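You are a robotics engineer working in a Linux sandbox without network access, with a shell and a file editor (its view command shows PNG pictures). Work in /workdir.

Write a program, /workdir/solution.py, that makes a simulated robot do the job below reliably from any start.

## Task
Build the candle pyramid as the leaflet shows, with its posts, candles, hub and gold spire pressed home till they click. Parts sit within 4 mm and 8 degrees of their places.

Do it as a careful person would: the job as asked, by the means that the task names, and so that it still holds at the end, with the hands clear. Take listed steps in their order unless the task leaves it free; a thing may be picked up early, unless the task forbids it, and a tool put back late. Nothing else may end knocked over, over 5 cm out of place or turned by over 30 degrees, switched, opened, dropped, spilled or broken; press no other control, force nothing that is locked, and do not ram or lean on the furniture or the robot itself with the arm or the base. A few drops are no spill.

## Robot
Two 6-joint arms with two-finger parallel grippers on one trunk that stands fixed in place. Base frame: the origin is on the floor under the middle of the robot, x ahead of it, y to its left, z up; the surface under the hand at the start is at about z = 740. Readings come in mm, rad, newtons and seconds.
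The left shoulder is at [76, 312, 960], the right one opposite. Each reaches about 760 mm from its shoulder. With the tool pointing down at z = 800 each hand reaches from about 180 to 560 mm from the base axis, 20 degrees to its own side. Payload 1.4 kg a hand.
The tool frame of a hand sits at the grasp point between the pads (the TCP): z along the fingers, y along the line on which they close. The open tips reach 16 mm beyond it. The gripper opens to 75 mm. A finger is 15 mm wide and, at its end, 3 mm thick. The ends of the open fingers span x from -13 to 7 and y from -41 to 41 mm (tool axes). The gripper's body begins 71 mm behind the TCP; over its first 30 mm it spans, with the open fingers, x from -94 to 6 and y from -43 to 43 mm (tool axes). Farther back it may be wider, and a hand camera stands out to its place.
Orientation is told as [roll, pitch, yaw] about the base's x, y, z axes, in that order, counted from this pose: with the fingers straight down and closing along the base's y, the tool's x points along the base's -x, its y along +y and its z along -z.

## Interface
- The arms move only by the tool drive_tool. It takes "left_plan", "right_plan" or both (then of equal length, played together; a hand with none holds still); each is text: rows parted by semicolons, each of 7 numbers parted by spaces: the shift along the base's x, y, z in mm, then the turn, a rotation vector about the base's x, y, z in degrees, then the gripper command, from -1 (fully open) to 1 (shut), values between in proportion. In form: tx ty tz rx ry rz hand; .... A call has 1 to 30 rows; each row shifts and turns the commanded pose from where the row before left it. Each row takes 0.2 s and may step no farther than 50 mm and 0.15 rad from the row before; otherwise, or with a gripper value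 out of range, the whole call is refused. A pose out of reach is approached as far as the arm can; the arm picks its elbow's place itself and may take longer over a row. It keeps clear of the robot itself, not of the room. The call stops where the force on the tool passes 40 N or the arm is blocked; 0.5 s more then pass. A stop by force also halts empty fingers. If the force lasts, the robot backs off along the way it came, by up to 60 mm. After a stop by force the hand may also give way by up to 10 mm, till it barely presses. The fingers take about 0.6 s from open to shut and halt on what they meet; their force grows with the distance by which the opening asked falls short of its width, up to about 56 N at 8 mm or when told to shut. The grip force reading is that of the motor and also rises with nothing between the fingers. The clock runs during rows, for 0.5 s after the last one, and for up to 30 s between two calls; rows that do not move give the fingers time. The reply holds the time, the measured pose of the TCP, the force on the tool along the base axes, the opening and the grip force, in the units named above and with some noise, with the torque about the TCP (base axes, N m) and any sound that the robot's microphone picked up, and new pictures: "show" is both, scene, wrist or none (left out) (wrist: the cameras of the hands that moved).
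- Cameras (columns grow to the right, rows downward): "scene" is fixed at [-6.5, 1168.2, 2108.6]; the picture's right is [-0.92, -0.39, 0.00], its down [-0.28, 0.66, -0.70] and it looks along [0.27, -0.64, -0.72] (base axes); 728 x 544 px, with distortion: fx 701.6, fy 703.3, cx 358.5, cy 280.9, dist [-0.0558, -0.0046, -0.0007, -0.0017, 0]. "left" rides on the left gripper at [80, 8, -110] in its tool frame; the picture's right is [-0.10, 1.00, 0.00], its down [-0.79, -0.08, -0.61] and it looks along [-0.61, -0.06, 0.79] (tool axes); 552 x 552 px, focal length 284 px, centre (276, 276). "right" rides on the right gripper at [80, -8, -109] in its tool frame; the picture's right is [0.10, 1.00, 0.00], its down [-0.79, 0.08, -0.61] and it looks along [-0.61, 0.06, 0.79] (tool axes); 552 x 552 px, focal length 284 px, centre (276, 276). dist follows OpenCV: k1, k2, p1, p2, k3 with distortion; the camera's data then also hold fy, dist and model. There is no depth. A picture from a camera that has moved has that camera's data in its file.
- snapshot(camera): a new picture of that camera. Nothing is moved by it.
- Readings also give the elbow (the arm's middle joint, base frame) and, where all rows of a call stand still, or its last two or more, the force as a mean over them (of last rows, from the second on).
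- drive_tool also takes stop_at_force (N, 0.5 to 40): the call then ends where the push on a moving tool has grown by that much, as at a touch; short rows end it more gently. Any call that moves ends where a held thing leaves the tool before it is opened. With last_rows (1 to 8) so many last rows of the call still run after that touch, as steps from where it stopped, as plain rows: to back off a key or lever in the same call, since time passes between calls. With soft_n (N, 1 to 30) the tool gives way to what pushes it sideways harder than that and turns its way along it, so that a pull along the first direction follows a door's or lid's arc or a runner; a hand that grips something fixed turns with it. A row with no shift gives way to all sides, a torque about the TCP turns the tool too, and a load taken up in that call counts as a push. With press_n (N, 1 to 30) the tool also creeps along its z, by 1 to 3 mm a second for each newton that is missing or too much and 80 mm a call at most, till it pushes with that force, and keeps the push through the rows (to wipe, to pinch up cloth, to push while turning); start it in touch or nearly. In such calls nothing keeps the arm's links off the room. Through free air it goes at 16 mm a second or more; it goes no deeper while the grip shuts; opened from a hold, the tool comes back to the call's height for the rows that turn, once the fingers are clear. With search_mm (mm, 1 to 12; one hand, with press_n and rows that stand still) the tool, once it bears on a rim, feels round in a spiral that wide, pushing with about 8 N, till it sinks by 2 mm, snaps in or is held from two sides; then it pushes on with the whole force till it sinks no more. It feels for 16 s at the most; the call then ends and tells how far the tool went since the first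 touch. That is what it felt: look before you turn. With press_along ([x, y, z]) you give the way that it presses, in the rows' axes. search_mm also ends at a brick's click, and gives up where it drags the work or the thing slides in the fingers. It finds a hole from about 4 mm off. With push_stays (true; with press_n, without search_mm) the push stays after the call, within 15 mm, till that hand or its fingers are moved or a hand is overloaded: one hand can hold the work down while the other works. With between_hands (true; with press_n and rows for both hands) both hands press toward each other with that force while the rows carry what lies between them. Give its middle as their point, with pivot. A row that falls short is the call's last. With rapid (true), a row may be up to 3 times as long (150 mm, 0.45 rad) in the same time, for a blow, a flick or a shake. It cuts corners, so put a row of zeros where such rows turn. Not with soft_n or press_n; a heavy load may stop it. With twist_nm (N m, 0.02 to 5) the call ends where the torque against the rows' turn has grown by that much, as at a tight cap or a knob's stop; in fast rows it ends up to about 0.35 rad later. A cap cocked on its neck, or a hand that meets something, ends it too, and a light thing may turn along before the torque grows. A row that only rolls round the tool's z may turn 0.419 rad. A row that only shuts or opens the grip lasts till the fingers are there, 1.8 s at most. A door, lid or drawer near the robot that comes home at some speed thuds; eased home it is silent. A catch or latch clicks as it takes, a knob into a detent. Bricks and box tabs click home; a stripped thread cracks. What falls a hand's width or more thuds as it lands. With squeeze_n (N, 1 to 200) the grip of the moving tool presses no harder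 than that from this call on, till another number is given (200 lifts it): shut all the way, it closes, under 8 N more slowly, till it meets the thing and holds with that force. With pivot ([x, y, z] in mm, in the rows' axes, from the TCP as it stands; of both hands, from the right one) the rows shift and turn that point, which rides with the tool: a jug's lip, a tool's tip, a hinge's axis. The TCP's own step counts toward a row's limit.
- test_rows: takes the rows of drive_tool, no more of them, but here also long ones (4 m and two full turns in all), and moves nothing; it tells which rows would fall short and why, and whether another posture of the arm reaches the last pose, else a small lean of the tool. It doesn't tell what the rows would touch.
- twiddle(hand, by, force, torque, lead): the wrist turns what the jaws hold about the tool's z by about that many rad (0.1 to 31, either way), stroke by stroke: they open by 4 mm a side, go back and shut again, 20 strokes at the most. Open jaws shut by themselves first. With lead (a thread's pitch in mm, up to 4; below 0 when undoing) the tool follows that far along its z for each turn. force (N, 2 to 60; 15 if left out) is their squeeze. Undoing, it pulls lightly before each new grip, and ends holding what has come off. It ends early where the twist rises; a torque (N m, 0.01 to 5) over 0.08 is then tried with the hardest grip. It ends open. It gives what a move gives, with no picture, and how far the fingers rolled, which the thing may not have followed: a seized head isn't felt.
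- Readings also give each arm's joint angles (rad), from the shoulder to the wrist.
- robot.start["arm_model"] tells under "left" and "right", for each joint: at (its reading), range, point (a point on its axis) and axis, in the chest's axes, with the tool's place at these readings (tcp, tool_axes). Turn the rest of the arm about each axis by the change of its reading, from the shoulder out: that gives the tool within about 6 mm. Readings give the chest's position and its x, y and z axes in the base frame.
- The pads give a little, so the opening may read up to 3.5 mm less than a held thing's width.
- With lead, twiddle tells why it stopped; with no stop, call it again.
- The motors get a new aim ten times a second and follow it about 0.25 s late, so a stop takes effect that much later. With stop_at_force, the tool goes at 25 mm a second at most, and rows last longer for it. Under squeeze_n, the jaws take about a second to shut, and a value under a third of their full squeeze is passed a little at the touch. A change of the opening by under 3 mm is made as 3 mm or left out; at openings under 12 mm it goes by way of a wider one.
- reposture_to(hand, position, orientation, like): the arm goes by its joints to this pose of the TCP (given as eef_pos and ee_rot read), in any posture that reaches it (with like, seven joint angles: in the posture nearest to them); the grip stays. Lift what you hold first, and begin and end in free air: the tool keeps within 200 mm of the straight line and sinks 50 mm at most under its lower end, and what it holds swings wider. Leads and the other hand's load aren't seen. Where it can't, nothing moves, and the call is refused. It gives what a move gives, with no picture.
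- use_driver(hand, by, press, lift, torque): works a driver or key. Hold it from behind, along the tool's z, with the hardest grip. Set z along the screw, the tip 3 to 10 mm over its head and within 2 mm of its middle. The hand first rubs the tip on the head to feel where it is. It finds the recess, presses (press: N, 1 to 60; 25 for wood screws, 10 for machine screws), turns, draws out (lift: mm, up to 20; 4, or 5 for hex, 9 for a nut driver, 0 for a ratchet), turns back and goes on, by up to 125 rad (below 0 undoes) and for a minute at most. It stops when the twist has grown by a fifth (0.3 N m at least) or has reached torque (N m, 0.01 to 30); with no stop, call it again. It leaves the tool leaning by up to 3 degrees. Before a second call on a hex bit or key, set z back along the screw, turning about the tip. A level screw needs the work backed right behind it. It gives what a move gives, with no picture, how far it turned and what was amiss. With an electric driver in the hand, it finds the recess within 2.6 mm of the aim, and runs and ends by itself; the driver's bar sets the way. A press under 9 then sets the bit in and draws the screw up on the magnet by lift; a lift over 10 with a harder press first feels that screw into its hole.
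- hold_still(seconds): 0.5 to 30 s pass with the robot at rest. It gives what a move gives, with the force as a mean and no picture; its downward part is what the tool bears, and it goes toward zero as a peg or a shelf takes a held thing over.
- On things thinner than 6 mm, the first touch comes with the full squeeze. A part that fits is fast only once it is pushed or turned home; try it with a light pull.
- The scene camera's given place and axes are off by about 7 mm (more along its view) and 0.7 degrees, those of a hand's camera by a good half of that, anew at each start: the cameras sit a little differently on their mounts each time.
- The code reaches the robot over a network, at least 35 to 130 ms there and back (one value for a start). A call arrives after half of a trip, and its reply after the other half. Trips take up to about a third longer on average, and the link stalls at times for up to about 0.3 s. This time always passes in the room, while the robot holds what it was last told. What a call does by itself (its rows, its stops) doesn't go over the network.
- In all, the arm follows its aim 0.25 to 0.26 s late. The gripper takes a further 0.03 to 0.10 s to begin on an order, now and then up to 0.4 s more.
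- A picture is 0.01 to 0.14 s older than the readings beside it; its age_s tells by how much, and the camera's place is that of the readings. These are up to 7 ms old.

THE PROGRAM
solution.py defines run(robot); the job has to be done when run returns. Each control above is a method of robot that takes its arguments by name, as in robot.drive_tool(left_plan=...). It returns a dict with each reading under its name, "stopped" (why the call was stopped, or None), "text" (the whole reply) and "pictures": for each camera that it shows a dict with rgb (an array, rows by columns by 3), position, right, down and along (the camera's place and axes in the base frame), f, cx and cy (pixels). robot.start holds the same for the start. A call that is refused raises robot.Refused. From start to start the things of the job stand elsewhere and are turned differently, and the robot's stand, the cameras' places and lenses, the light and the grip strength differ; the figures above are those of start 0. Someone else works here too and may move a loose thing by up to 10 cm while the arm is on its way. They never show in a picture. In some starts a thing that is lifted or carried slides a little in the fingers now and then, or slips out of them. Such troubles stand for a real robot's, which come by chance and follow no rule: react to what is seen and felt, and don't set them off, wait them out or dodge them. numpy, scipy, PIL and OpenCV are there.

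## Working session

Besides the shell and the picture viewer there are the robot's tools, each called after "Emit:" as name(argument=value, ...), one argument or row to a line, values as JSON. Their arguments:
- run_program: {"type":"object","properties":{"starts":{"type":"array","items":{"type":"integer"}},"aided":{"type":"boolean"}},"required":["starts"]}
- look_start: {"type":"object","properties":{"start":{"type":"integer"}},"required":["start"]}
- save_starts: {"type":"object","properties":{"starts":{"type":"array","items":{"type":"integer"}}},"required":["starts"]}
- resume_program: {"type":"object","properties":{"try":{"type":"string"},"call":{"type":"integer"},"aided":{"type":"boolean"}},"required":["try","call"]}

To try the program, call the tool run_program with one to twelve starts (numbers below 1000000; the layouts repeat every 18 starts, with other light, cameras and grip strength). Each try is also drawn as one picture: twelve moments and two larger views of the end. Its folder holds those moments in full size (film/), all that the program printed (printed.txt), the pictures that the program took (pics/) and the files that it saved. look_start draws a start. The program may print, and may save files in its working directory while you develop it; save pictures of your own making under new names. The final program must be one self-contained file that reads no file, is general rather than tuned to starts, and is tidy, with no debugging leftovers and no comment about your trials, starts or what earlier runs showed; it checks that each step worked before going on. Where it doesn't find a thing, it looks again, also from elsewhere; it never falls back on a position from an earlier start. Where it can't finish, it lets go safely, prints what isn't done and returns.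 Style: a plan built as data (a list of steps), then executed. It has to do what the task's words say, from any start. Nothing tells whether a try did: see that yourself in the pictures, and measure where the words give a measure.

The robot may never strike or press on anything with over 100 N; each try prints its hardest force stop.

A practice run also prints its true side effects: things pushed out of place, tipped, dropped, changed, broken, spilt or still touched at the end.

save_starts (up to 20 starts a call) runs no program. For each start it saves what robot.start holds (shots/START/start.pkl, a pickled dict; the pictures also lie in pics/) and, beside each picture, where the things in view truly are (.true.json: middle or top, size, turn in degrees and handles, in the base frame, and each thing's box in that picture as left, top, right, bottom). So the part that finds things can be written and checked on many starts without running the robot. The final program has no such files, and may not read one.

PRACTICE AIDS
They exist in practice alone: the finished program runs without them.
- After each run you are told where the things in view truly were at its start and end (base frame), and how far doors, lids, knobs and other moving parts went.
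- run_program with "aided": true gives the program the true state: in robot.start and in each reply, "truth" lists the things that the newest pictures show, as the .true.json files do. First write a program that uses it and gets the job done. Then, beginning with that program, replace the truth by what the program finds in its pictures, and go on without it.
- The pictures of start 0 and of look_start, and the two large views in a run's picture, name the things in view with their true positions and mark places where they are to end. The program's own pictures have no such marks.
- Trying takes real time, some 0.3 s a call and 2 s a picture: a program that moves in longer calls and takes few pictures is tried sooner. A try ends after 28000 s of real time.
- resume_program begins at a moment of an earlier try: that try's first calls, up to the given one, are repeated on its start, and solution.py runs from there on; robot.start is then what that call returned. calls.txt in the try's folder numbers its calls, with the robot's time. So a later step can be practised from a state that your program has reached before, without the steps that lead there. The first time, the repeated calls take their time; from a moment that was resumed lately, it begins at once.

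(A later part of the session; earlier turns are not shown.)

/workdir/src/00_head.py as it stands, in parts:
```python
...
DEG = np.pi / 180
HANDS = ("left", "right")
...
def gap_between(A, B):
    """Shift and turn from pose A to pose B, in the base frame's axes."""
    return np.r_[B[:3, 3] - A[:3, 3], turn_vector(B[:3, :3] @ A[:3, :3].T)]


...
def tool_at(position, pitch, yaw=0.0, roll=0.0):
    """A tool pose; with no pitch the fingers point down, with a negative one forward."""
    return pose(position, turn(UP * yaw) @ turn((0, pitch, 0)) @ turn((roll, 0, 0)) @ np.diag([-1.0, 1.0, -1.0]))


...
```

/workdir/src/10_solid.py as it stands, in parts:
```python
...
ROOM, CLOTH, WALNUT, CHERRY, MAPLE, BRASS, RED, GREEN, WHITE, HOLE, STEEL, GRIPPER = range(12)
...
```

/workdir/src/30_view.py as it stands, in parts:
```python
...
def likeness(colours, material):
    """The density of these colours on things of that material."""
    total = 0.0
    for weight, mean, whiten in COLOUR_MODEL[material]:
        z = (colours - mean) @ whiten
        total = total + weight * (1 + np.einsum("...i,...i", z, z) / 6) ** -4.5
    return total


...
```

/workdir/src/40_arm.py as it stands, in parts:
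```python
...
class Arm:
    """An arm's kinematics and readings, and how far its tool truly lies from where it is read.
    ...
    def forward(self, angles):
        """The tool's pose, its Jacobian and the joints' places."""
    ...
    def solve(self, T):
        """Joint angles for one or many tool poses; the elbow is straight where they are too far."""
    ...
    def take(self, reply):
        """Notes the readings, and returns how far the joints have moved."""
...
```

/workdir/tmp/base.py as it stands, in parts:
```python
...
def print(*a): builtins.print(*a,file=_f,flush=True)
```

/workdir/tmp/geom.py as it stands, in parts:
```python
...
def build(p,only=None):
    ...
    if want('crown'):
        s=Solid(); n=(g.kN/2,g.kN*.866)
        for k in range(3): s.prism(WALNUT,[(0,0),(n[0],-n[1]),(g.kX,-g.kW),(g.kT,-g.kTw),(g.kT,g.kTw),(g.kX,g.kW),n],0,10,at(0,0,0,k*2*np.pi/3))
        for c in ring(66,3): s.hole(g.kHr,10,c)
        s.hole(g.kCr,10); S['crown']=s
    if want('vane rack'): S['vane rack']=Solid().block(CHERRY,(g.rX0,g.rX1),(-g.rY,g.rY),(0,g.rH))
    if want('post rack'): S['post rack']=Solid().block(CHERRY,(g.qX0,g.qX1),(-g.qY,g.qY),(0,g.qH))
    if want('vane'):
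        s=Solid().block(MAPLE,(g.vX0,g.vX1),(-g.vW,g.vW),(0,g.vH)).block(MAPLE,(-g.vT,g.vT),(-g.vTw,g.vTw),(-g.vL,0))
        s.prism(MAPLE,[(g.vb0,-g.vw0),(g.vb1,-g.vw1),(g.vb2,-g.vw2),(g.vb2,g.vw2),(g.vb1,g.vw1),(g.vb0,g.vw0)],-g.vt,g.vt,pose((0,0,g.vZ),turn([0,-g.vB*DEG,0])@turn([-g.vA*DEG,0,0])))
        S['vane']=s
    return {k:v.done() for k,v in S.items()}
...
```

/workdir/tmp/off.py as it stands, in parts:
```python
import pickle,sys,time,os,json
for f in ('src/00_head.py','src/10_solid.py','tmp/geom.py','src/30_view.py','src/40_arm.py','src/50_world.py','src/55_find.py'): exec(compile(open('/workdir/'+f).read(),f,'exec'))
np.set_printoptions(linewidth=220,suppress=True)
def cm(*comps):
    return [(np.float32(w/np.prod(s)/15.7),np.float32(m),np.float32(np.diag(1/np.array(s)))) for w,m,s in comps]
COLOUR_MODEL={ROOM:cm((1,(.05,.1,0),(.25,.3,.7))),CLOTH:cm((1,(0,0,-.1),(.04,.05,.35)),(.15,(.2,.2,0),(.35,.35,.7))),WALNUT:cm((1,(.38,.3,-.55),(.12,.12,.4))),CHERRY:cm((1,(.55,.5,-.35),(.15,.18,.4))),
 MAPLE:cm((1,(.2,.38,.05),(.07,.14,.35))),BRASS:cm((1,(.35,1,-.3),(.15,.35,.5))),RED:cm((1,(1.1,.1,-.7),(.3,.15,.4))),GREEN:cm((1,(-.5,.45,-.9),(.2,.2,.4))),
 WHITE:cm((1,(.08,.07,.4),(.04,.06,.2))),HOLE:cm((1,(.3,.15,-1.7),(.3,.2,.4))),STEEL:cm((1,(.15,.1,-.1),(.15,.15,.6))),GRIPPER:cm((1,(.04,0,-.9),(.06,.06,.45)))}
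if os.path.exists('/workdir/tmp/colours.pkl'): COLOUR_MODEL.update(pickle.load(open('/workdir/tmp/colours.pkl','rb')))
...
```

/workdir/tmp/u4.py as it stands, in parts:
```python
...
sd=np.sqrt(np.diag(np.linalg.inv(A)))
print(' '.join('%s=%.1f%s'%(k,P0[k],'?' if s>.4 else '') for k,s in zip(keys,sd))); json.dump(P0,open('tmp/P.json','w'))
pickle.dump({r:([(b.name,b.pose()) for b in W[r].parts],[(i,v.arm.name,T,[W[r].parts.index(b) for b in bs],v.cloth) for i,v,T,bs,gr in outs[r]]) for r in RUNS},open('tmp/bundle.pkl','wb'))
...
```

View /workdir/tmp/b.png

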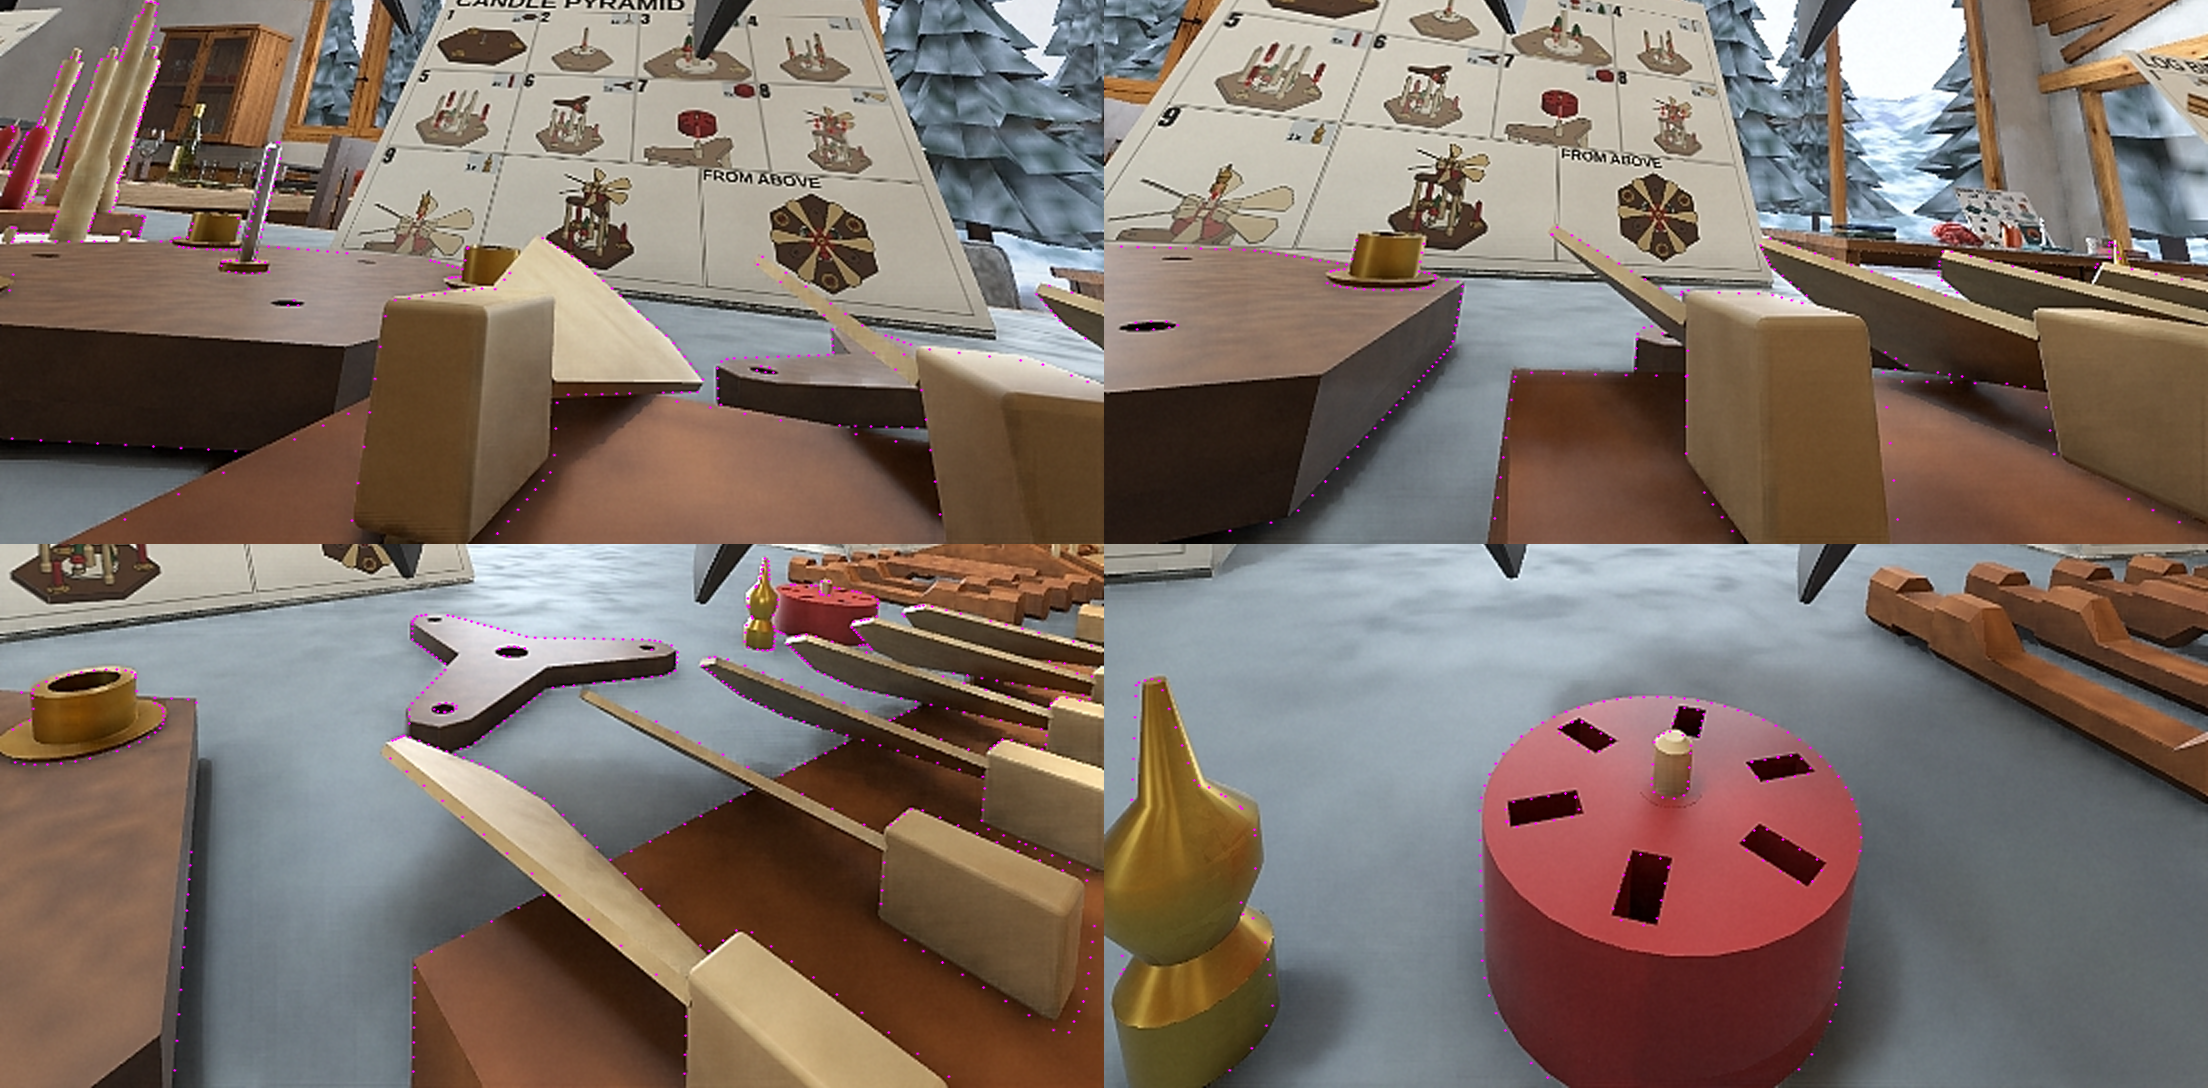

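```bash
cd /workdir && export OMP_NUM_THREADS=1 && cat > tmp/u7.py <<'E'
exec(open('tmp/off.py').read())
X=pickle.load(open('tmp/coldata.pkl','rb')); rng=np.random.default_rng(1); T={}
def em(x,K):
    best=None
    for rep in range(3):
        o=np.argsort(x[:,2] if rep==0 else x[:,0] if rep==1 else x[:,1]); mu=np.array([x[i].mean(0) for i in np.array_split(o,K)]); sd=np.tile(x.std(0),(K,1)); w=np.ones(K)/K
        for it in range(60):
            d=(((x[:,None]-mu)/sd)**2).sum(-1); p=w/sd.prod(1)/14.1*(1+d/6)**-4.5; r=p/p.sum(1,keepdims=True); u=r*9/(6+d)
            w=r.mean(0); mu=(u.T@x)/u.sum(0)[:,None]; sd=np.sqrt(np.einsum('nk,nkj->kj',u,(x[:,None]-mu)**2)/r.sum(0)[:,None]+np.array([.025,.03,.12])**2)
        ll=np.log(p.sum(1)).mean()
        if best is None or ll>best[0]: best=ll,w,mu,sd
    return best
N='ROOM CLOTH WALNUT CHERRY MAPLE BRASS RED GREEN WHITE HOLE STEEL GRIPPER'.split()
for m,K in enumerate((2,2,2,2,2,2,2,1,2,2,2,2)):
    ll,w,mu,sd=em(X[m],K); print(N[m],round(ll,2),[(round(a,2),tuple(b.round(2).tolist()),tuple(c.round(2).tolist())) for a,b,c in zip(w.tolist(),mu,sd)])
E
python tmp/u7.py
```

```text
ROOM 2.07 [(0.79, (0.04, 0.02, -0.36), (0.05, 0.05, 0.47)), (0.21, (0.25, 0.27, -0.19), (0.07, 0.08, 0.3))]
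CLOTH 4.85 [(0.04, (0.37, 0.18, -0.39), (0.29, 0.11, 0.43)), (0.96, (0.0, 0.0, -0.02), (0.03, 0.03, 0.19))]
WALNUT 3.12 [(0.58, (0.31, 0.22, -0.35), (0.04, 0.05, 0.17)), (0.42, (0.37, 0.29, -0.75), (0.04, 0.05, 0.41))]
CHERRY 2.87 [(0.72, (0.44, 0.38, -0.25), (0.04, 0.06, 0.18)), (0.28, (0.52, 0.5, -0.91), (0.05, 0.08, 0.3))]
MAPLE 2.97 [(0.62, (0.16, 0.28, 0.19), (0.05, 0.05, 0.18)), (0.38, (0.28, 0.39, -0.35), (0.06, 0.06, 0.23))]
BRASS -0.03 [(0.58, (0.35, 0.81, -0.5), (0.09, 0.18, 0.31)), (0.42, (0.59, 1.44, -1.24), (0.1, 0.24, 0.3))]
RED 1.23 [(0.48, (0.91, 0.09, -0.68), (0.2, 0.05, 0.4)), (0.52, (1.23, 0.17, -1.04), (0.08, 0.08, 0.24))]
GREEN 3.16 [(1.0, (-0.42, 0.48, -0.89), (0.05, 0.06, 0.22))]
WHITE 4.87 [(0.08, (0.09, 0.1, -0.4), (0.04, 0.05, 0.25)), (0.92, (0.07, 0.05, 0.39), (0.03, 0.04, 0.15))]
HOLE -0.72 [(0.71, (0.4, 0.3, -1.67), (0.16, 0.16, 0.58)), (0.29, (1.38, 0.12, -1.99), (0.22, 0.08, 0.33))]
STEEL 1.66 [(0.4, (0.15, 0.1, -0.3), (0.06, 0.06, 0.32)), (0.6, (0.37, 0.35, -0.86), (0.06, 0.12, 0.2))]
GRIPPER 2.58 [(0.62, (0.1, 0.07, -1.04), (0.05, 0.05, 0.26)), (0.38, (0.06, 0.03, -0.39), (0.04, 0.05, 0.5))]
```

```bash
cd /workdir && export OMP_NUM_THREADS=1 && cat > src/15_colours.py <<'E'


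# For each material: weight, mean and spread of its usual (redness, yellowness, brightness) in light and shade.
COLOURS = {
    ROOM: [(0.6, (0.04, 0.02, -0.3), (0.08, 0.08, 0.6)), (0.4, (0.25, 0.27, -0.2), (0.25, 0.25, 0.6))],
    CLOTH: [(0.9, (0.0, 0.0, -0.05), (0.03, 0.035, 0.27)), (0.12, (0.2, 0.2, -0.2), (0.35, 0.35, 0.7))],
    WALNUT: [(0.5, (0.31, 0.22, -0.35), (0.05, 0.06, 0.2)), (0.45, (0.37, 0.29, -0.8), (0.06, 0.07, 0.45)),
             (0.08, (0.13, 0.07, 0.0), (0.07, 0.06, 0.35))],
    CHERRY: [(0.6, (0.44, 0.38, -0.25), (0.05, 0.07, 0.2)), (0.4, (0.52, 0.5, -0.9), (0.07, 0.09, 0.35))],
    MAPLE: [(0.5, (0.16, 0.28, 0.19), (0.05, 0.06, 0.18)), (0.45, (0.28, 0.39, -0.35), (0.06, 0.07, 0.27)),
            (0.05, (0.08, 0.12, 0.45), (0.05, 0.06, 0.15))],
    BRASS: [(0.55, (0.35, 0.81, -0.4), (0.1, 0.2, 0.38)), (0.45, (0.59, 1.44, -1.2), (0.11, 0.26, 0.35))],
    RED: [(0.5, (0.85, 0.09, -0.6), (0.24, 0.06, 0.4)), (0.5, (1.23, 0.17, -1.04), (0.1, 0.08, 0.26))],
    GREEN: [(1.0, (-0.42, 0.48, -0.89), (0.08, 0.09, 0.27))],
    WHITE: [(0.75, (0.07, 0.05, 0.39), (0.03, 0.04, 0.15)), (0.25, (0.09, 0.1, -0.2), (0.04, 0.05, 0.3))],
    HOLE: [(0.7, (0.4, 0.3, -1.75), (0.18, 0.18, 0.45)), (0.3, (1.38, 0.12, -2.0), (0.25, 0.1, 0.35))],
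    STEEL: [(0.5, (0.12, 0.08, -0.2), (0.08, 0.08, 0.45)), (0.5, (0.37, 0.35, -0.86), (0.08, 0.13, 0.25))],
    GRIPPER: [(0.65, (0.09, 0.06, -1.04), (0.05, 0.05, 0.28)), (0.35, (0.06, 0.03, -0.4), (0.04, 0.05, 0.5))],
}
E
python - <<'E'
s=open('src/30_view.py').read()
s=s.replace("""    for weight, mean, whiten in COLOUR_MODEL[material]:
        z = (colours - mean) @ whiten
        total = total + weight * (1 + np.einsum("...i,...i", z, z) / 6) ** -4.5
""","""    for weight, mean, width in COLOURS[material]:
        z = (colours - np.float32(mean)) / np.float32(width)
        total = total + float(weight / np.prod(width) / 14) * (1 + np.einsum("...i,...i", z, z) / 6) ** -4.5
""")
open('src/30_view.py','w').write(s)
L=open('tmp/off.py').read().split('\n')
L=[l for l in L if not any(k in l for k in ('def cm(','np.float32(w/','COLOUR_MODEL','MAPLE:cm','WHITE:cm'))]
open('tmp/off.py','w').write('\n'.join(L).replace("'tmp/geom.py'","'src/15_colours.py','tmp/geom.py'"))
import json
P=json.load(open('tmp/P.json')); P.update(vX0=-9.5,vW=4,vb0=12,vG=1); json.dump(P,open('tmp/P.json','w'))
s=open('tmp/geom.py').read().replace("(-g.vW,g.vW),(0,g.vH))","(-g.vW,g.vW),(g.vG,g.vH))").replace(" vX0=-9,"," vG=1,vX0=-9,").replace("(-g.vL,0))","(-g.vL,g.vG))")
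open('tmp/geom.py','w').write(s)
E
cat tmp/off.py | head -8; time python tmp/u4.py 6
```

```text
import pickle,sys,time,os,json
for f in ('src/00_head.py','src/10_solid.py','src/15_colours.py','tmp/geom.py','src/30_view.py','src/40_arm.py','src/50_world.py','src/55_find.py'): exec(compile(open('/workdir/'+f).read(),f,'exec'))
np.set_printoptions(linewidth=220,suppress=True)
if os.path.exists('/workdir/tmp/P.json'): P0.update(json.load(open('/workdir/tmp/P.json')))
FINGERS=fingers(P0); PALM=palm()
def tool_of(l,h):
    r,p,y=l[h+'_ee_rot']; return tool_at(l[h+'_eef_pos'],p,y,r)
def draw(v,bodies,sc=2,flip=True):
0 base 0.60/0.62 turnta 0.58/0.57 fir 0.44/0.69 toadst 0.49/0.69 candle 0.39/0.70 post r 0.28/0.65 crown 0.36/0.61 vane 0.77/0.56 vane r 0.52/0.64 hub 0.82/0.63 spire 0.92/0.62 post 0.61/0.62
1 base 0.58/0.61 turnta 0.54/0.56 fir 0.40/0.69 toadst 0.52/0.69 candle 0.41/0.68 post r 0.24/0.66 crown 0.33/0.61 vane 0.66/0.56 vane r 0.38/0.65 hub 0.78/0.64 spire 0.89/0.62 post 0.59/0.63
2 base 0.57/0.61 turnta 0.55/0.56 fir 0.38/0.69 toadst 0.48/0.68 candle 0.38/0.69 post r 0.25/0.65 crown 0.32/0.62 vane 0.68/0.56 vane r 0.36/0.64 hub 0.77/0.64 spire 0.88/0.62 post 0.59/0.63
3 base 0.46/0.69 turnta 0.39/0.67 fir 0.35/0.77 toadst 0.42/0.76 candle 0.34/0.76 post r 0.29/0.65 crown 0.31/0.72 vane 0.45/0.65 vane r 0.37/0.64 hub 0.50/0.69 spire 0.54/0.69 post 0.42/0.70
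4 base 0.47/0.69 turnta 0.38/0.68 fir 0.35/0.77 toadst 0.44/0.76 candle 0.34/0.76 post r 0.20/0.78 crown 0.31/0.72 vane 0.42/0.65 vane r 0.30/0.76 hub 0.56/0.70 spire 0.56/0.69 post 0.41/0.70
5 base 0.47/0.70 turnta 0.39/0.67 fir 0.35/0.77 toadst 0.43/0.76 candle 0.34/0.76 post r 0.20/0.78 crown 0.27/0.72 vane 0.42/0.65 vane r 0.30/0.77 hub 0.56/0.69 spire 0.54/0.68 post 0.41/0.69
bT=19.2 bH=66.3 bHr=4.1 bC=88.1 bF=16.3 bFh=1.9 bCr=10.3 bCh=13.2 bWr=8.0 bWh=2.3 bPr=2.6 tD=7.5 tS=8.9 tS1=51.5 tS2=57.8 tR=6.1 tR1=149.6 tT=3.9 tP=31.0 tPr=2.3 tPh=14.7 pA=9.0 pA1=14.7 pB1=21.5 pB=6.1 pC1=46.4 pC=7.6 pD1=97.0 pD=6.1 pE1=106.7 pE=7.4 pE2=124.2 pU=3.0 cR=6.8 c1=63.7 c2=70.0 c2r=3.0 fP=10.1 f0=9.7 f0r=11.9 f1=22.8 f1a=7.1 f1r=10.1 f2=35.8 f2a=5.0 f2r=7.7 f3r=0.6 mP=10.1 m0=9.5 m0r=7.0 m1=27.6 m1r=5.6 m2=32.6 m2r=11.3 m3=37.7 m3r=7.8 sR=7.6 s1=10.4 s2=15.0 s2r=4.4 s3=22.0 s3r=7.6 s4=27.7 s4r=7.9 s5=32.2 s5r=5.2 s6=34.6 s6r=2.9 s7=48.7 s7r=1.0 hR=28.7 hH=23.5 hPr=2.9 hS0=14.7 hS1=25.1 hSw=2.7 kN=23.4 kX=69.7 kW=11.7 kT=78.2 kTw=5.4 kHr=3.8 kCr=7.4 rX0=-22.1 rX1=46.3 rY=137.6 rH=22.9 qX0=-51.9 qX1=51.8 qY=79.9 qH=17.8 vG=1.2 vX0=-9.2 vX1=12.3 vW=4.8 vH=16.6 vA=-33.7 vB=-1.0 vZ=11.1 vb0=11.8? vw0=6.0? vb1=70.4 vw1=21.2 vb2=81.8 vw2=12.3 vt=0.9
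[('turntable', [0.4, 0.0, 0.0], [0.0, -0.0, 0.4]), ('crown', [0.1, -1.0, -0.1], [0.0, -0.0, 0.2]), ('vane', [0.6, -0.8, -0.1], [-1.9, 1.4, 0.4]), ('vane', [-0.1, -0.9, -0.0], [-0.9, 1.3, 0.4]), ('vane', [-0.2, -0.7, 0.2], [-0.8, 1.4, 0.2]), ('vane', [-0.2, -0.3, 0.0], [-0.6, 1.3, 0.2]), ('vane', [-0.3, -0.2, 0.0], [-1.1, 1.2, 0.2]), ('vane', [-0.7, 0.1, -0.1], [-0.7, 1.3, 0.1])]
[('turntable', [0.3, -0.2, -0.0], [0.1, -0.0, -0.0]), ('crown', [1.1, -0.5, -0.0], [-0.0, -0.0, 0.4]), ('vane', [-0.5, -1.1, -0.0], [-1.8, 1.3, 0.3]), ('vane', [0.3, -0.4, -0.2], [-1.2, 1.0, 0.4]), ('vane', [0.4, -0.3, 0.0], [-1.0, 1.2, 0.3]), ('vane', [-0.4, -0.2, -0.0], [-1.4, 1.1, 0.4]), ('vane', [-0.5, -0.2, 0.1], [-1.6, 1.1, 0.3]), ('vane', [-0.3, -0.1, 0.1], [-2.0, 1.1, 0.2])]
real	1m22.992s
user	1m22.445s
sys	0m0.528s
```

View /workdir/tmp/a.png

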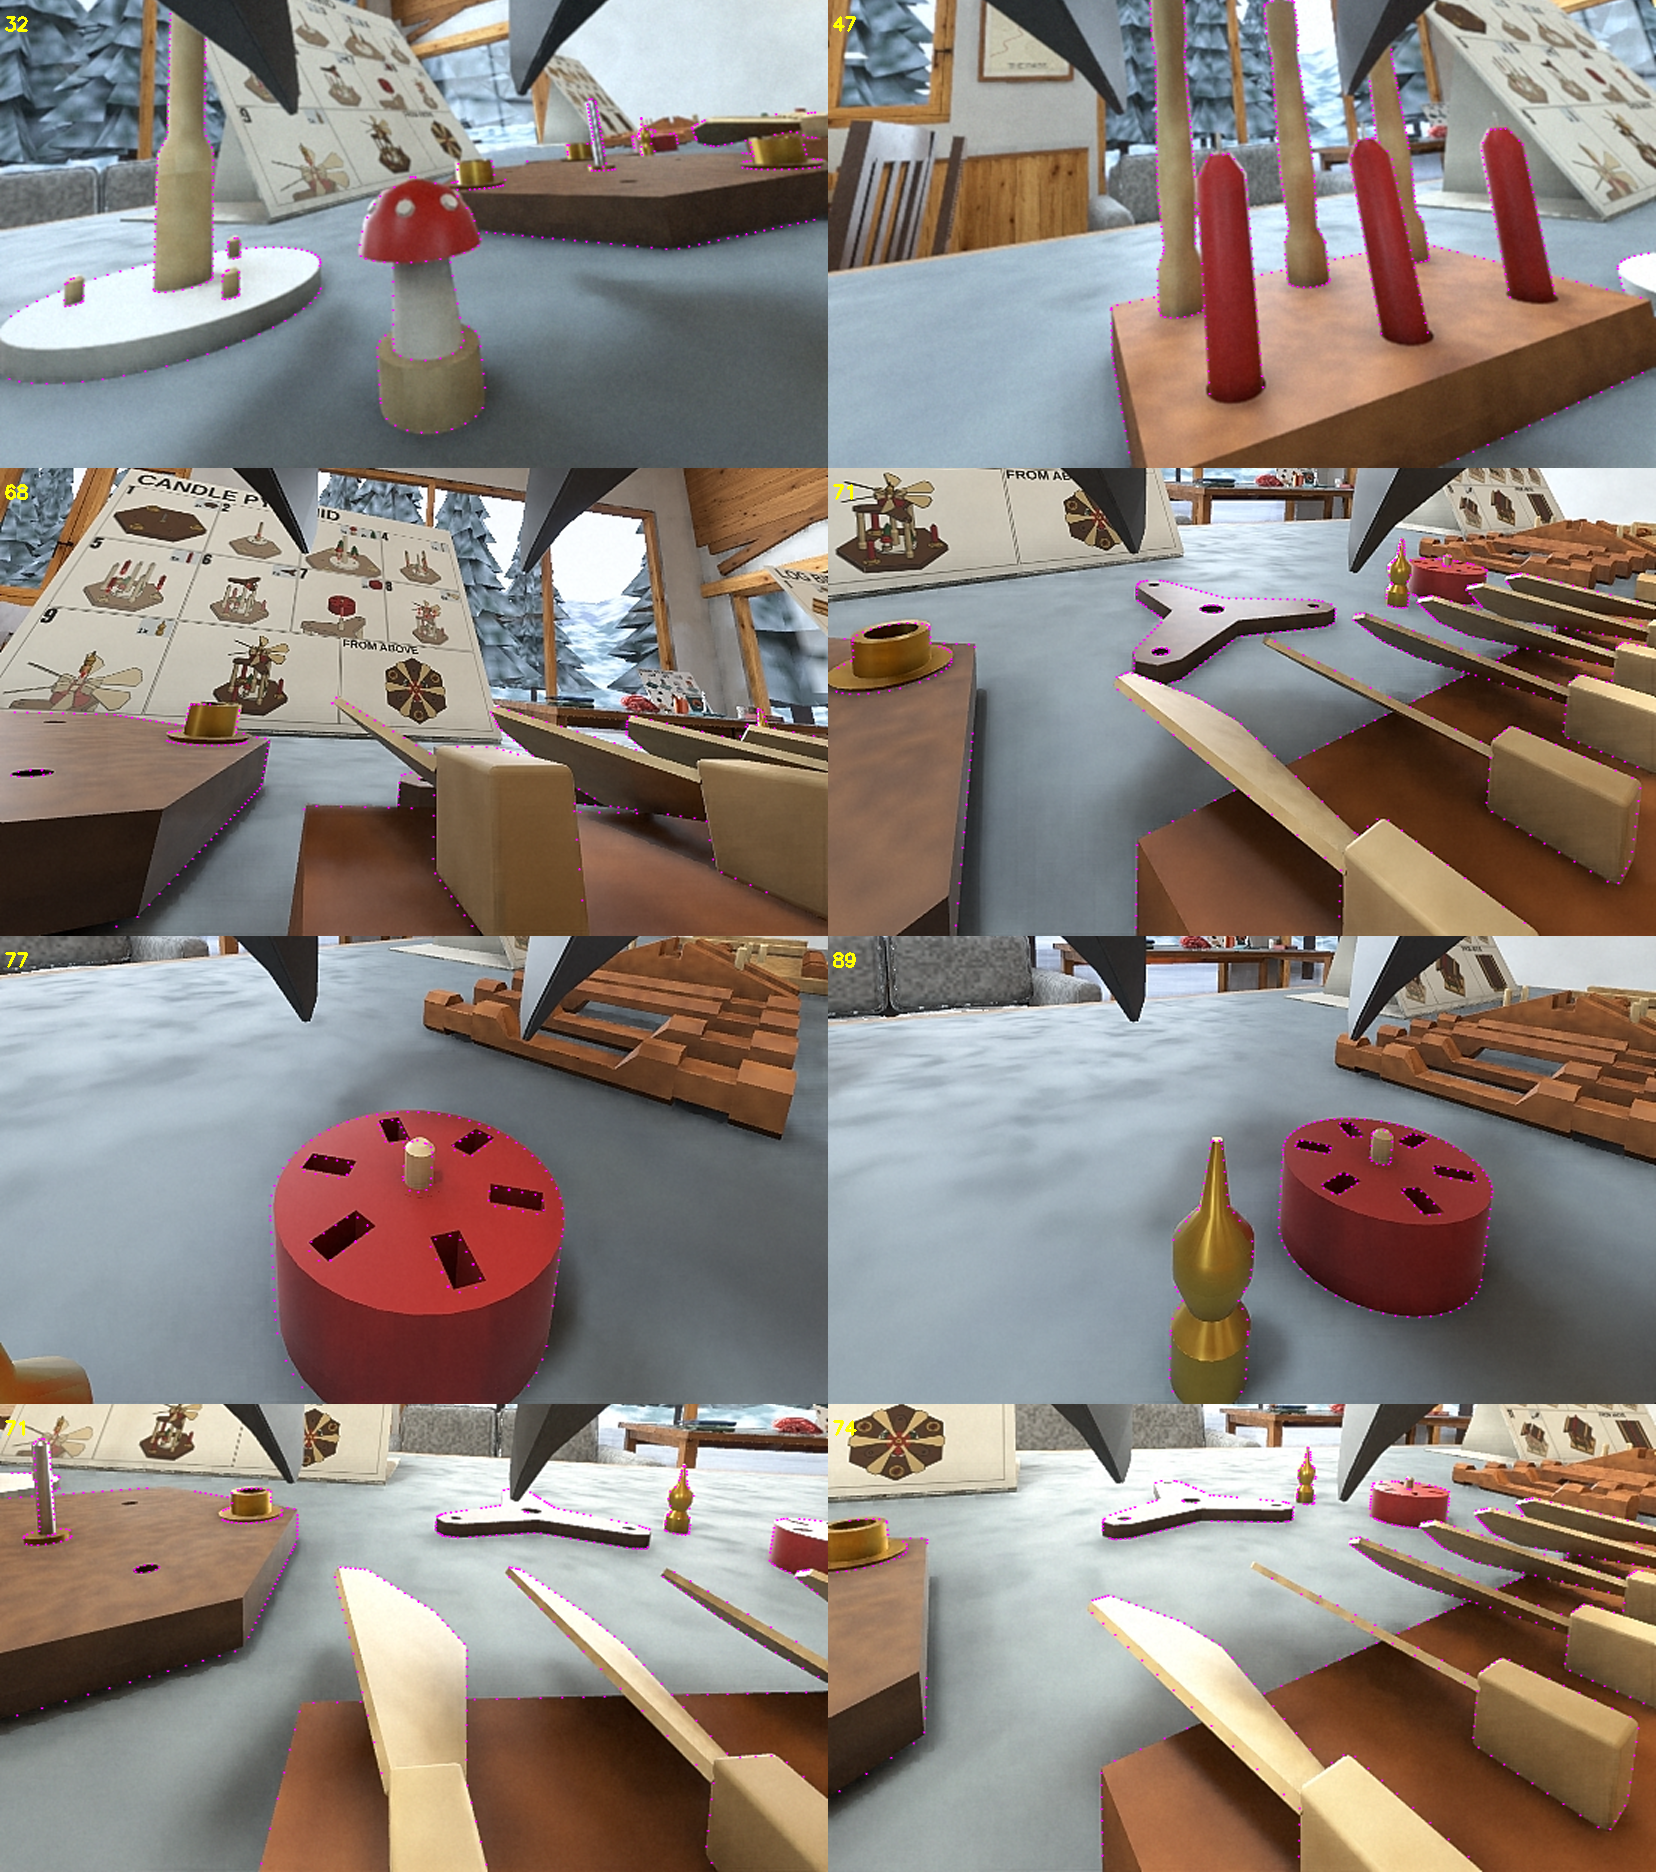

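```bash
cd /workdir && cat > tmp/e1.py <<'E'

import pickle,time
def run(robot):
    f=open('out.txt','w'); log=[]
    arms={h:Arm(h,robot.start) for h in HANDS}
    def send(qs,tag,pad=0):
        kw={}
        for h in HANDS:
            a=arms[h]; rows=[]
            for q in qs[h]:
                T=a.forward(q)[0]; d=gap_between(a.command,T); a.command=T
                rows.append(' '.join('%.4f'%x for x in (*d[:3],*d[3:]/DEG,-1)))
            kw[h+'_plan']=';'.join(rows+['0 0 0 0 0 0 -1']*pad)
        t=time.time(); r=robot.drive_tool(**kw)
        for h in HANDS: arms[h].take(r)
        log.append((tag,r['time'],{h:(qs[h][-1].copy(),arms[h].angles.copy(),arms[h].force) for h in HANDS},r['stopped']))
    goal={'left':tool_at((450,60,900),-45*DEG,-35*DEG),'right':tool_at((470,-160,940),-30*DEG,25*DEG)}
    for h in HANDS:
        a=arms[h]; T=tool_at(a.read[:3,3],0,0); q=a.solve(T); t=time.time()
        r=robot.reposture_to(hand=h,position=T[:3,3].tolist(),orientation=[0,0,0],like=np.insert(q,2,0).tolist()); a.take(r); a.command=T
        print(h,r['text'][:300],(a.angles-q)*1e3,r['time'],time.time()-t,file=f,flush=True)
    Q={h:arms[h].solve(goal[h]) for h in HANDS}
    send({h:np.linspace(arms[h].solve(arms[h].command),Q[h],20)[1:] for h in HANDS},'go')
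    def step(d,tag,n=1,pad=0):
        old={h:Q[h].copy() for h in HANDS}
        for h in HANDS: Q[h]=Q[h]+d
        send({h:np.linspace(old[h],Q[h],n+1)[1:] for h in HANDS},tag,pad)
    s=np.array([1,1,-1,1,1,1.])*1e-3
    for sg in (1,-1):
        step(sg*60*s,'big',2)
        for k in range(3): step(0*s,'wait')
        for size,n in ((1,10),(2,8),(4,6),(8,4)):
            for k in range(n): step(sg*size*s,'s%d'%size)
    rng=np.random.default_rng(0); Q0={h:Q[h].copy() for h in HANDS}
    for k in range(24):
        off=rng.normal(0,3e-3,6); sg=1 if k<12 else -1; back=45 if k%2 else 35
        for h in HANDS: Q[h]=Q0[h]+off
        send({h:[Q[h]-sg*back*s,Q[h]-sg*back*s,Q[h]-sg*6*s,Q[h]] for h in HANDS},'re%d'%back)
    for k in range(12):
        off=rng.normal(0,3e-3,6)
        for h in HANDS: Q[h]=Q0[h]+off
        send({h:[Q[h]+x*np.array([.3,1,-1,.8,.7,.7])*1e-3 for x in (36,-32,28,-24,20,-16,12,-8,0)] for h in HANDS},'dither')
    pickle.dump(log,open('log.pkl','wb'))
E
cat src/00_head.py src/40_arm.py tmp/e1.py > solution.py
```

```text
(no output)
```

Emit:
run_program(
  starts=[3,6],
)

```text
start 3: the program ran to its end; ended at 121 s after 103 calls; force stops 0; side effects: none; picture: runs/009_start3/film.png
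truly, at the start (base frame, mm): pyramid base middle [458.0, -18.0, 772.0], turned -89.0 degrees; turntable middle [550.0, 150.0, 821.0], turned -90.0 degrees; little fir middle [363.0, 290.0, 767.0], turned -83.0 degrees; little fir middle [278.0, 149.0, 767.0], turned -90.0 degrees; little toadstool middle [395.0, 187.0, 760.0], turned -107.0 degrees; crown plate middle [616.0, -296.0, 745.0], turned -120.0 degrees; fan vane middle [383.0, -267.0, 766.0], turned 0.0 degrees; fan vane middle [383.0, -313.0, 766.0], turned 0.0 degrees; fan vane middle [383.0, -359.0, 766.0], turned 0.0 degrees; fan vane middle [383.0, -405.0, 766.0], turned 0.0 degrees; fan vane middle [383.0, -451.0, 766.0], turned 0.0 degrees; fan vane middle [383.0, -497.0, 766.0], turned 0.0 degrees; turned post middle [517.0, 361.0, 821.0], turned -83.0 degrees; red candle middle [457.0, 354.0, 781.0], turned -83.0 degrees; turned post middle [523.0, 306.0, 821.0], turned -83.0 degrees; red candle middle [464.0, 299.0, 781.0], turned -83.0 degrees
truly, at the end (base frame, mm): pyramid base middle [458.0, -18.0, 772.0], turned -89.0 degrees; turntable middle [550.0, 150.0, 821.0], turned -90.0 degrees; little fir middle [363.0, 290.0, 767.0], turned -83.0 degrees; little fir middle [278.0, 149.0, 767.0], turned -90.0 degrees; little toadstool middle [395.0, 187.0, 760.0], turned -107.0 degrees; crown plate middle [616.0, -296.0, 745.0], turned -120.0 degrees; fan vane middle [383.0, -313.0, 766.0], turned 0.0 degrees; fan vane middle [383.0, -359.0, 766.0], turned 0.0 degrees; fan vane middle [383.0, -405.0, 766.0], turned 0.0 degrees; fan vane middle [383.0, -451.0, 766.0], turned 0.0 degrees; fan vane middle [383.0, -497.0, 766.0], turned 0.0 degrees; turned post middle [517.0, 361.0, 821.0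], turned -83.0 degrees; red candle middle [457.0, 354.0, 781.0], turned -83.0 degrees; turned post middle [523.0, 306.0, 821.0], turned -83.0 degrees; red candle middle [464.0, 299.0, 781.0], turned -83.0 degrees; turned post middle [530.0, 252.0, 821.0], turned -83.0 degrees

start 6: the program ran to its end; ended at 119 s after 103 calls; force stops 0; side effects: none; picture: runs/009_start6/film.png
truly, at the start (base frame, mm): pyramid base middle [468.0, -52.0, 772.0], turned -94.0 degrees; turntable middle [548.0, 168.0, 821.0], turned -90.0 degrees; little fir middle [475.0, 330.0, 767.0], turned -91.0 degrees; little fir middle [431.0, 268.0, 767.0], turned -90.0 degrees; little toadstool middle [443.0, 167.0, 760.0], turned -125.0 degrees; crown plate middle [556.0, -275.0, 745.0], turned -81.0 degrees; fan vane middle [384.0, -200.0, 766.0], turned 2.0 degrees; fan vane middle [386.0, -246.0, 766.0], turned 2.0 degrees; fan vane middle [388.0, -292.0, 766.0], turned 2.0 degrees; fan vane middle [390.0, -338.0, 766.0], turned 2.0 degrees; fan vane middle [392.0, -384.0, 766.0], turned 2.0 degrees; fan vane middle [394.0, -430.0, 766.0], turned 2.0 degrees; turned post middle [637.0, 381.0, 821.0], turned -92.0 degrees; red candle middle [577.0, 384.0, 781.0], turned -92.0 degrees; turned post middle [634.0, 326.0, 821.0], turned -92.0 degrees; red candle middle [574.0, 329.0, 781.0], turned -92.0 degrees
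truly, at the end (base frame, mm): pyramid base middle [468.0, -52.0, 772.0], turned -94.0 degrees; turntable middle [548.0, 168.0, 821.0], turned -90.0 degrees; little fir middle [475.0, 330.0, 767.0], turned -91.0 degrees; little fir middle [431.0, 268.0, 767.0], turned -90.0 degrees; little toadstool middle [443.0, 167.0, 760.0], turned -125.0 degrees; crown plate middle [556.0, -275.0, 745.0], turned -81.0 degrees; fan vane middle [384.0, -200.0, 766.0], turned 2.0 degrees; fan vane middle [386.0, -246.0, 766.0], turned 2.0 degrees; fan vane middle [388.0, -292.0, 766.0], turned 2.0 degrees; fan vane middle [392.0, -384.0, 766.0], turned 2.0 degrees; fan vane middle [394.0, -430.0, 766.0], turned 2.0 degrees; turned post middle [637.0, 381.0, 821.0], turned -92.0 degrees; red candle middle [577.0, 384.0, 781.0], turned -92.0 degrees; turned post middle [634.0, 326.0, 821.0], turned -92.0 degrees; red candle middle [574.0, 329.0, 781.0], turned -92.0 degrees; turned post middle [632.0, 272.0, 821.0], turned -92.0 degrees
```

```bash
cd /workdir && cat runs/009_start3/out.txt; python - <<'E'
import pickle,numpy as np
np.set_printoptions(linewidth=220,suppress=True,precision=1,formatter={'float':lambda x:'%5.1f'%x})
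L=pickle.load(open('runs/009_start3/log.pkl','rb'))
p=None
for i,(tag,t,d,st) in enumerate(L):
    if tag[0] in 'sbwg':
        if p is not None and i<40: print('%-5s'%tag,*[x for h in d for x in ((d[h][1]-d[h][0])*1e3,)],'moved',(d['left'][1]-p['left'][1])*1e3)
    p=d
for run in (3,6):
  L=pickle.load(open(f'runs/009_start{run}/log.pkl','rb'))
  for h in ('left','right'):
    for nm,sl in (('re+',slice(65,77)),('re-',slice(77,89)),('dith',slice(89,101))):
        e=np.array([(d[h][1]-d[h][0])*1e3 for tag,t,d,st in L[sl]]); print(run,h,nm,L[sl][0][0],e.mean(0),e.std(0))
E
```

```text
left time: 0.8
left_eef_pos: [283.7, 174.7, 1018.0]
left_ee_rot: [-0.008, 0.0, -0.002]
left_ft_force: [-1.2, 1.6, -0.3]
left_moment: [-0.02, -0.03, -0.04]
left_finger_gap: 75.0
left_gripper_force: 0.1
left_joint angles: [0.433, 0.094, 0.0, 1.574, 1.468, 1.562, 0.431]
left_elbow: [101.1, 281.0, 1222.9]
ri [-4.64768152 -6.57113981  8.47346223 -5.25267589 -7.26466304 -6.63551186] 0.8 1.0578186511993408
right time: 1.6
left_eef_pos: [283.9, 174.5, 1018.1]
left_ee_rot: [-0.01, 0.0, -0.002]
left_ft_force: [-0.4, 0.4, 0.3]
left_moment: [-0.01, -0.03, 0.03]
left_finger_gap: 75.0
left_gripper_force: 0.1
left_joint angles: [0.433, 0.094, 0.0, 1.574, 1.468, 1.562, 0.431]
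left_elbow: [101.1, 281.0, 1222.9]
right [-2.37005473 -8.94295558 11.09626991 -4.25275526 -6.9708216  -3.35573725] 1.6 0.8648157119750977
big   [ -2.4 -14.7  16.3 -10.6  -5.5  -7.3] [ -4.6 -12.8   9.8  -7.5 -12.1  -7.0] moved [ 62.2  57.6 -30.8  30.2  46.3  45.9]
wait  [ -3.1 -15.4  18.1 -13.6  -8.6  -8.5] [ -4.3 -14.5  11.9 -10.1 -10.5  -7.5] moved [ -0.6  -0.8   1.8  -3.0  -3.1  -1.2]
wait  [ -3.2 -15.3  17.5 -13.1  -8.7  -8.6] [ -4.0 -14.3  11.7 -10.0 -10.4  -7.3] moved [ -0.1   0.1  -0.6   0.5  -0.1  -0.1]
wait  [ -3.0 -15.1  17.2 -13.0  -8.5  -8.4] [ -4.2 -14.0  11.2  -9.9 -11.0  -8.4] moved [  0.2   0.2  -0.3   0.1   0.1   0.2]
s1    [ -4.0 -16.1  18.2 -14.0  -9.5  -9.4] [ -5.2 -15.0  11.9 -10.5 -12.0  -9.4] moved [  0.0   0.0   0.0   0.0   0.0   0.0]
s1    [ -2.3 -12.0  15.7 -13.7  -7.3  -6.9] [ -4.0 -14.8  12.1  -8.1  -8.8  -8.5] moved [  2.7   5.2  -3.5   1.3   3.2   3.5]
s1    [ -3.3 -13.1  16.5 -14.3  -8.3  -7.9] [ -5.7 -12.6  12.0 -10.1 -12.0 -10.1] moved [  0.0  -0.2  -0.2   0.4   0.0   0.0]
s1    [ -3.8 -13.6  15.8 -13.1 -10.4  -7.8] [ -4.8 -12.5  11.5 -10.7 -12.2  -9.5] moved [  0.5   0.5  -1.7   2.2  -1.0   1.1]
s1    [ -3.7 -14.0  18.2 -16.1 -10.6  -8.0] [ -5.6 -13.4  12.3 -11.7 -13.1 -10.3] moved [  1.1   0.6   1.4  -2.0   0.7   0.8]
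s1    [ -4.7 -15.2  19.0 -16.7 -11.6  -9.0] [ -5.2 -14.7  14.1 -13.2 -13.4 -10.0] moved [  0.0  -0.2  -0.2   0.4   0.0   0.0]
s1    [ -4.9 -13.0  13.2  -9.1 -11.1  -7.1] [ -5.9 -15.6  14.6 -13.8 -14.3 -10.8] moved [  0.8   3.2  -6.8   8.6   1.5   2.9]
s1    [ -5.9 -13.8  14.4 -10.5 -12.1  -8.1] [ -6.2  -9.2   6.8  -8.5 -12.7 -11.2] moved [  0.0   0.2   0.2  -0.4   0.0   0.0]
s1    [ -6.7 -13.2  13.8  -9.5 -13.7  -9.7] [ -7.2 -10.1   8.1  -9.8 -13.7 -12.2] moved [  0.2   1.6  -1.6   2.0  -0.6  -0.6]
s1    [ -7.8 -13.6  13.6  -9.9 -14.8 -10.8] [ -6.7  -9.6   7.3  -8.5 -14.0 -11.9] moved [ -0.1   0.6  -1.3   0.7  -0.1  -0.1]
s2    [ -6.7 -16.0  16.5 -12.4 -14.7 -10.5] [ -6.9 -11.0  10.0 -11.8 -17.2 -12.3] moved [  3.1  -0.3   0.9  -0.6   2.1   2.3]
s2    [ -7.3 -17.6  17.9 -14.3 -15.8 -11.4] [ -7.1 -12.7  11.6 -13.7 -18.4 -12.7] moved [  1.4   0.4  -0.6   0.2   0.9   1.0]
s2    [ -5.9 -14.6  12.2  -6.5 -16.3  -9.3] [ -2.7 -13.2  13.2 -12.0  -7.5  -7.3] moved [  3.5   5.0  -7.7   9.7   1.5   4.2]
s2    [ -5.5 -14.4  11.2  -7.6 -16.7  -9.5] [ -3.2 -14.1  14.9 -13.9  -8.4  -7.1] moved [  2.3   2.2  -3.0   0.9   1.5   1.8]
s2    [ -7.3 -16.4  12.7  -9.2 -18.6 -11.3] [ -1.9 -11.5  11.0 -11.7  -4.8  -6.1] moved [  0.2   0.0  -0.5   0.5   0.1   0.2]
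s2    [ -1.4 -12.3  11.3  -8.5  -3.6  -5.0] [ -3.6 -13.3  12.8 -13.6  -6.7  -7.9] moved [  7.9   6.1  -3.4   2.7  17.0   8.3]
s2    [ -2.2 -14.1  11.2  -8.7  -5.4  -6.8] [ -4.5 -13.2  14.0 -14.9 -10.1  -8.9] moved [  1.2   0.2  -2.1   1.9   0.1   0.2]
s2    [ -3.3 -16.0  13.2 -10.6  -6.8  -8.1] [ -4.7 -12.8  14.2 -12.5  -9.2  -9.4] moved [  0.9   0.0  -0.1   0.0   0.6   0.7]
s4    [ -2.7 -13.8  12.9  -9.5  -7.7  -6.9] [ -4.5 -16.9  15.5 -13.7 -11.4  -9.5] moved [  4.6   6.3  -4.3   5.1   3.1   5.2]
s4    [ -3.0 -17.9  17.5 -13.9  -9.3  -8.1] [ -4.9 -12.0  10.5  -8.4  -9.8  -8.6] moved [  3.7  -0.1   0.6  -0.4   2.4   2.8]
s4    [ -3.8 -13.6  12.7 -10.3 -12.9  -8.8] [ -4.5 -10.2   9.0  -7.7 -11.9  -8.6] moved [  3.1   8.2  -8.8   7.6   0.4   3.4]
s4    [ -6.8 -17.2  17.8 -15.9 -16.2 -11.9] [ -5.9 -13.8  11.9 -11.0 -14.8 -10.3] moved [  1.1   0.5   1.1  -1.5   0.7   0.8]
s4    [ -4.0 -13.5   9.2  -7.4  -8.0  -6.6] [ -3.7 -11.3   8.5  -9.0 -10.4 -11.3] moved [  6.7   7.7 -12.6  12.5  12.2   9.3]
s4    [ -4.8 -18.1  12.8 -10.2  -9.9  -8.1] [ -5.0 -14.9  13.2 -11.1 -10.9 -12.0] moved [  3.3  -0.6  -0.4   1.2   2.1   2.5]
s8    [ -5.3 -12.8   8.7  -9.1 -12.0  -5.3] [ -4.1 -15.7  13.5 -12.2 -15.2 -11.9] moved [  7.4  13.3 -12.0   9.1   5.9  10.9]
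s8    [ -3.0 -15.4  13.2 -11.2  -9.5  -7.9] [ -3.4  -9.2   7.0  -5.7 -10.9 -11.9] moved [ 10.4   5.4  -3.6   5.9  10.5   5.4]
s8    [ -5.7 -13.5  13.3 -11.8 -14.6  -9.7] [ -0.9 -15.0  14.3 -12.1  -4.5  -4.6] moved [  5.3   9.9  -7.9   7.3   2.9   6.2]
s8    [ -3.2 -15.4  16.9 -16.6 -11.4 -11.5] [ -2.3 -15.4  12.6 -12.5  -9.7  -5.5] moved [ 10.4   6.1  -4.4   3.3  11.2   6.2]
big   [  6.6  16.1  -7.1  13.2  14.6  10.5] [  4.9  18.1  -6.9   9.7  11.5   7.6] moved [-50.1 -28.5  36.0 -30.2 -34.0 -38.0]
wait  [  5.3  16.7  -6.5  12.1  13.8   9.5] [  4.7  18.1  -6.4   9.3  11.4   7.4] moved [ -1.3   0.5   0.6  -1.2  -0.8  -1.0]
wait  [  5.1  16.5  -6.3  12.0  13.7   9.3] [  4.7  18.0  -6.7   9.6  11.4   7.4] moved [ -0.2  -0.2   0.3  -0.1  -0.1  -0.2]
wait  [  5.1  16.5  -6.3  12.0  13.7   9.3] [  4.7  18.0  -6.7   9.6  11.4   7.4] moved [  0.0   0.0   0.0   0.0   0.0   0.0]
s1    [  5.4  16.0  -6.1  13.2  14.2   9.8] [  5.4  18.8  -7.4  10.6  12.3   8.2] moved [ -0.7  -1.4   1.1   0.2  -0.4  -0.5]
s1    [  6.2  16.8  -6.8  14.1  15.1  10.6] [  6.4  19.8  -8.4  11.6  13.3   9.2] moved [ -0.2  -0.2   0.3  -0.1  -0.1  -0.2]
s1    [  6.5  16.6  -7.7  15.3  15.7  11.1] [  7.1  18.9  -8.6  11.7  14.1   9.9] moved [ -0.7  -1.2   0.1   0.1  -0.4  -0.6]
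3 left re+ re35 [ -3.9 -14.3  11.6  -8.9  -7.0  -6.6] [  1.8   2.1   2.1   2.5   3.4   2.1]
3 left re- re35 [  6.4  17.8  -8.0   8.8   9.9   5.6] [  1.9   3.1   4.0   2.6   3.5   1.5]
3 left dith dither [  0.7   2.1   5.1  -3.1   3.2   1.0] [  1.2   1.3   2.0   2.3   2.2   1.1]
3 right re+ re35 [ -4.2 -15.1  12.0  -8.1  -8.9  -8.6] [  1.1   2.1   4.1   2.9   1.5   2.6]
3 right re- re35 [  6.0  18.0 -10.9  11.5   8.7   9.2] [  1.6   3.5   5.4   4.0   2.9   1.9]
3 right dith dither [  1.5   0.9   2.2   1.2   1.2   1.4] [  1.3   2.1   2.5   2.5   1.9   1.6]
6 left re+ re35 [ -3.2 -14.1  12.7  -8.5  -7.5  -5.0] [  1.2   2.5   3.4   3.7   2.0   1.7]
6 left re- re35 [  5.3  18.4  -7.2   7.5  11.0   5.9] [  1.4   1.7   2.5   3.7   2.6   1.7]
6 left dith dither [  1.3   3.1   4.5  -4.0   3.2   1.0] [  1.2   0.9   2.0   2.2   1.6   1.9]
6 right re+ re35 [ -4.4 -14.9  13.1  -9.7  -8.4  -6.6] [  1.0   3.1   4.6   4.0   2.1   2.2]
6 right re- re35 [  4.9  16.2  -5.8   8.2   8.7   6.9] [  1.0   2.5   3.4   2.5   2.3   2.0]
6 right dith dither [  1.7   0.4   4.7  -3.0   2.3   1.0] [  1.1   1.6   2.0   1.4   2.5   1.6]
```

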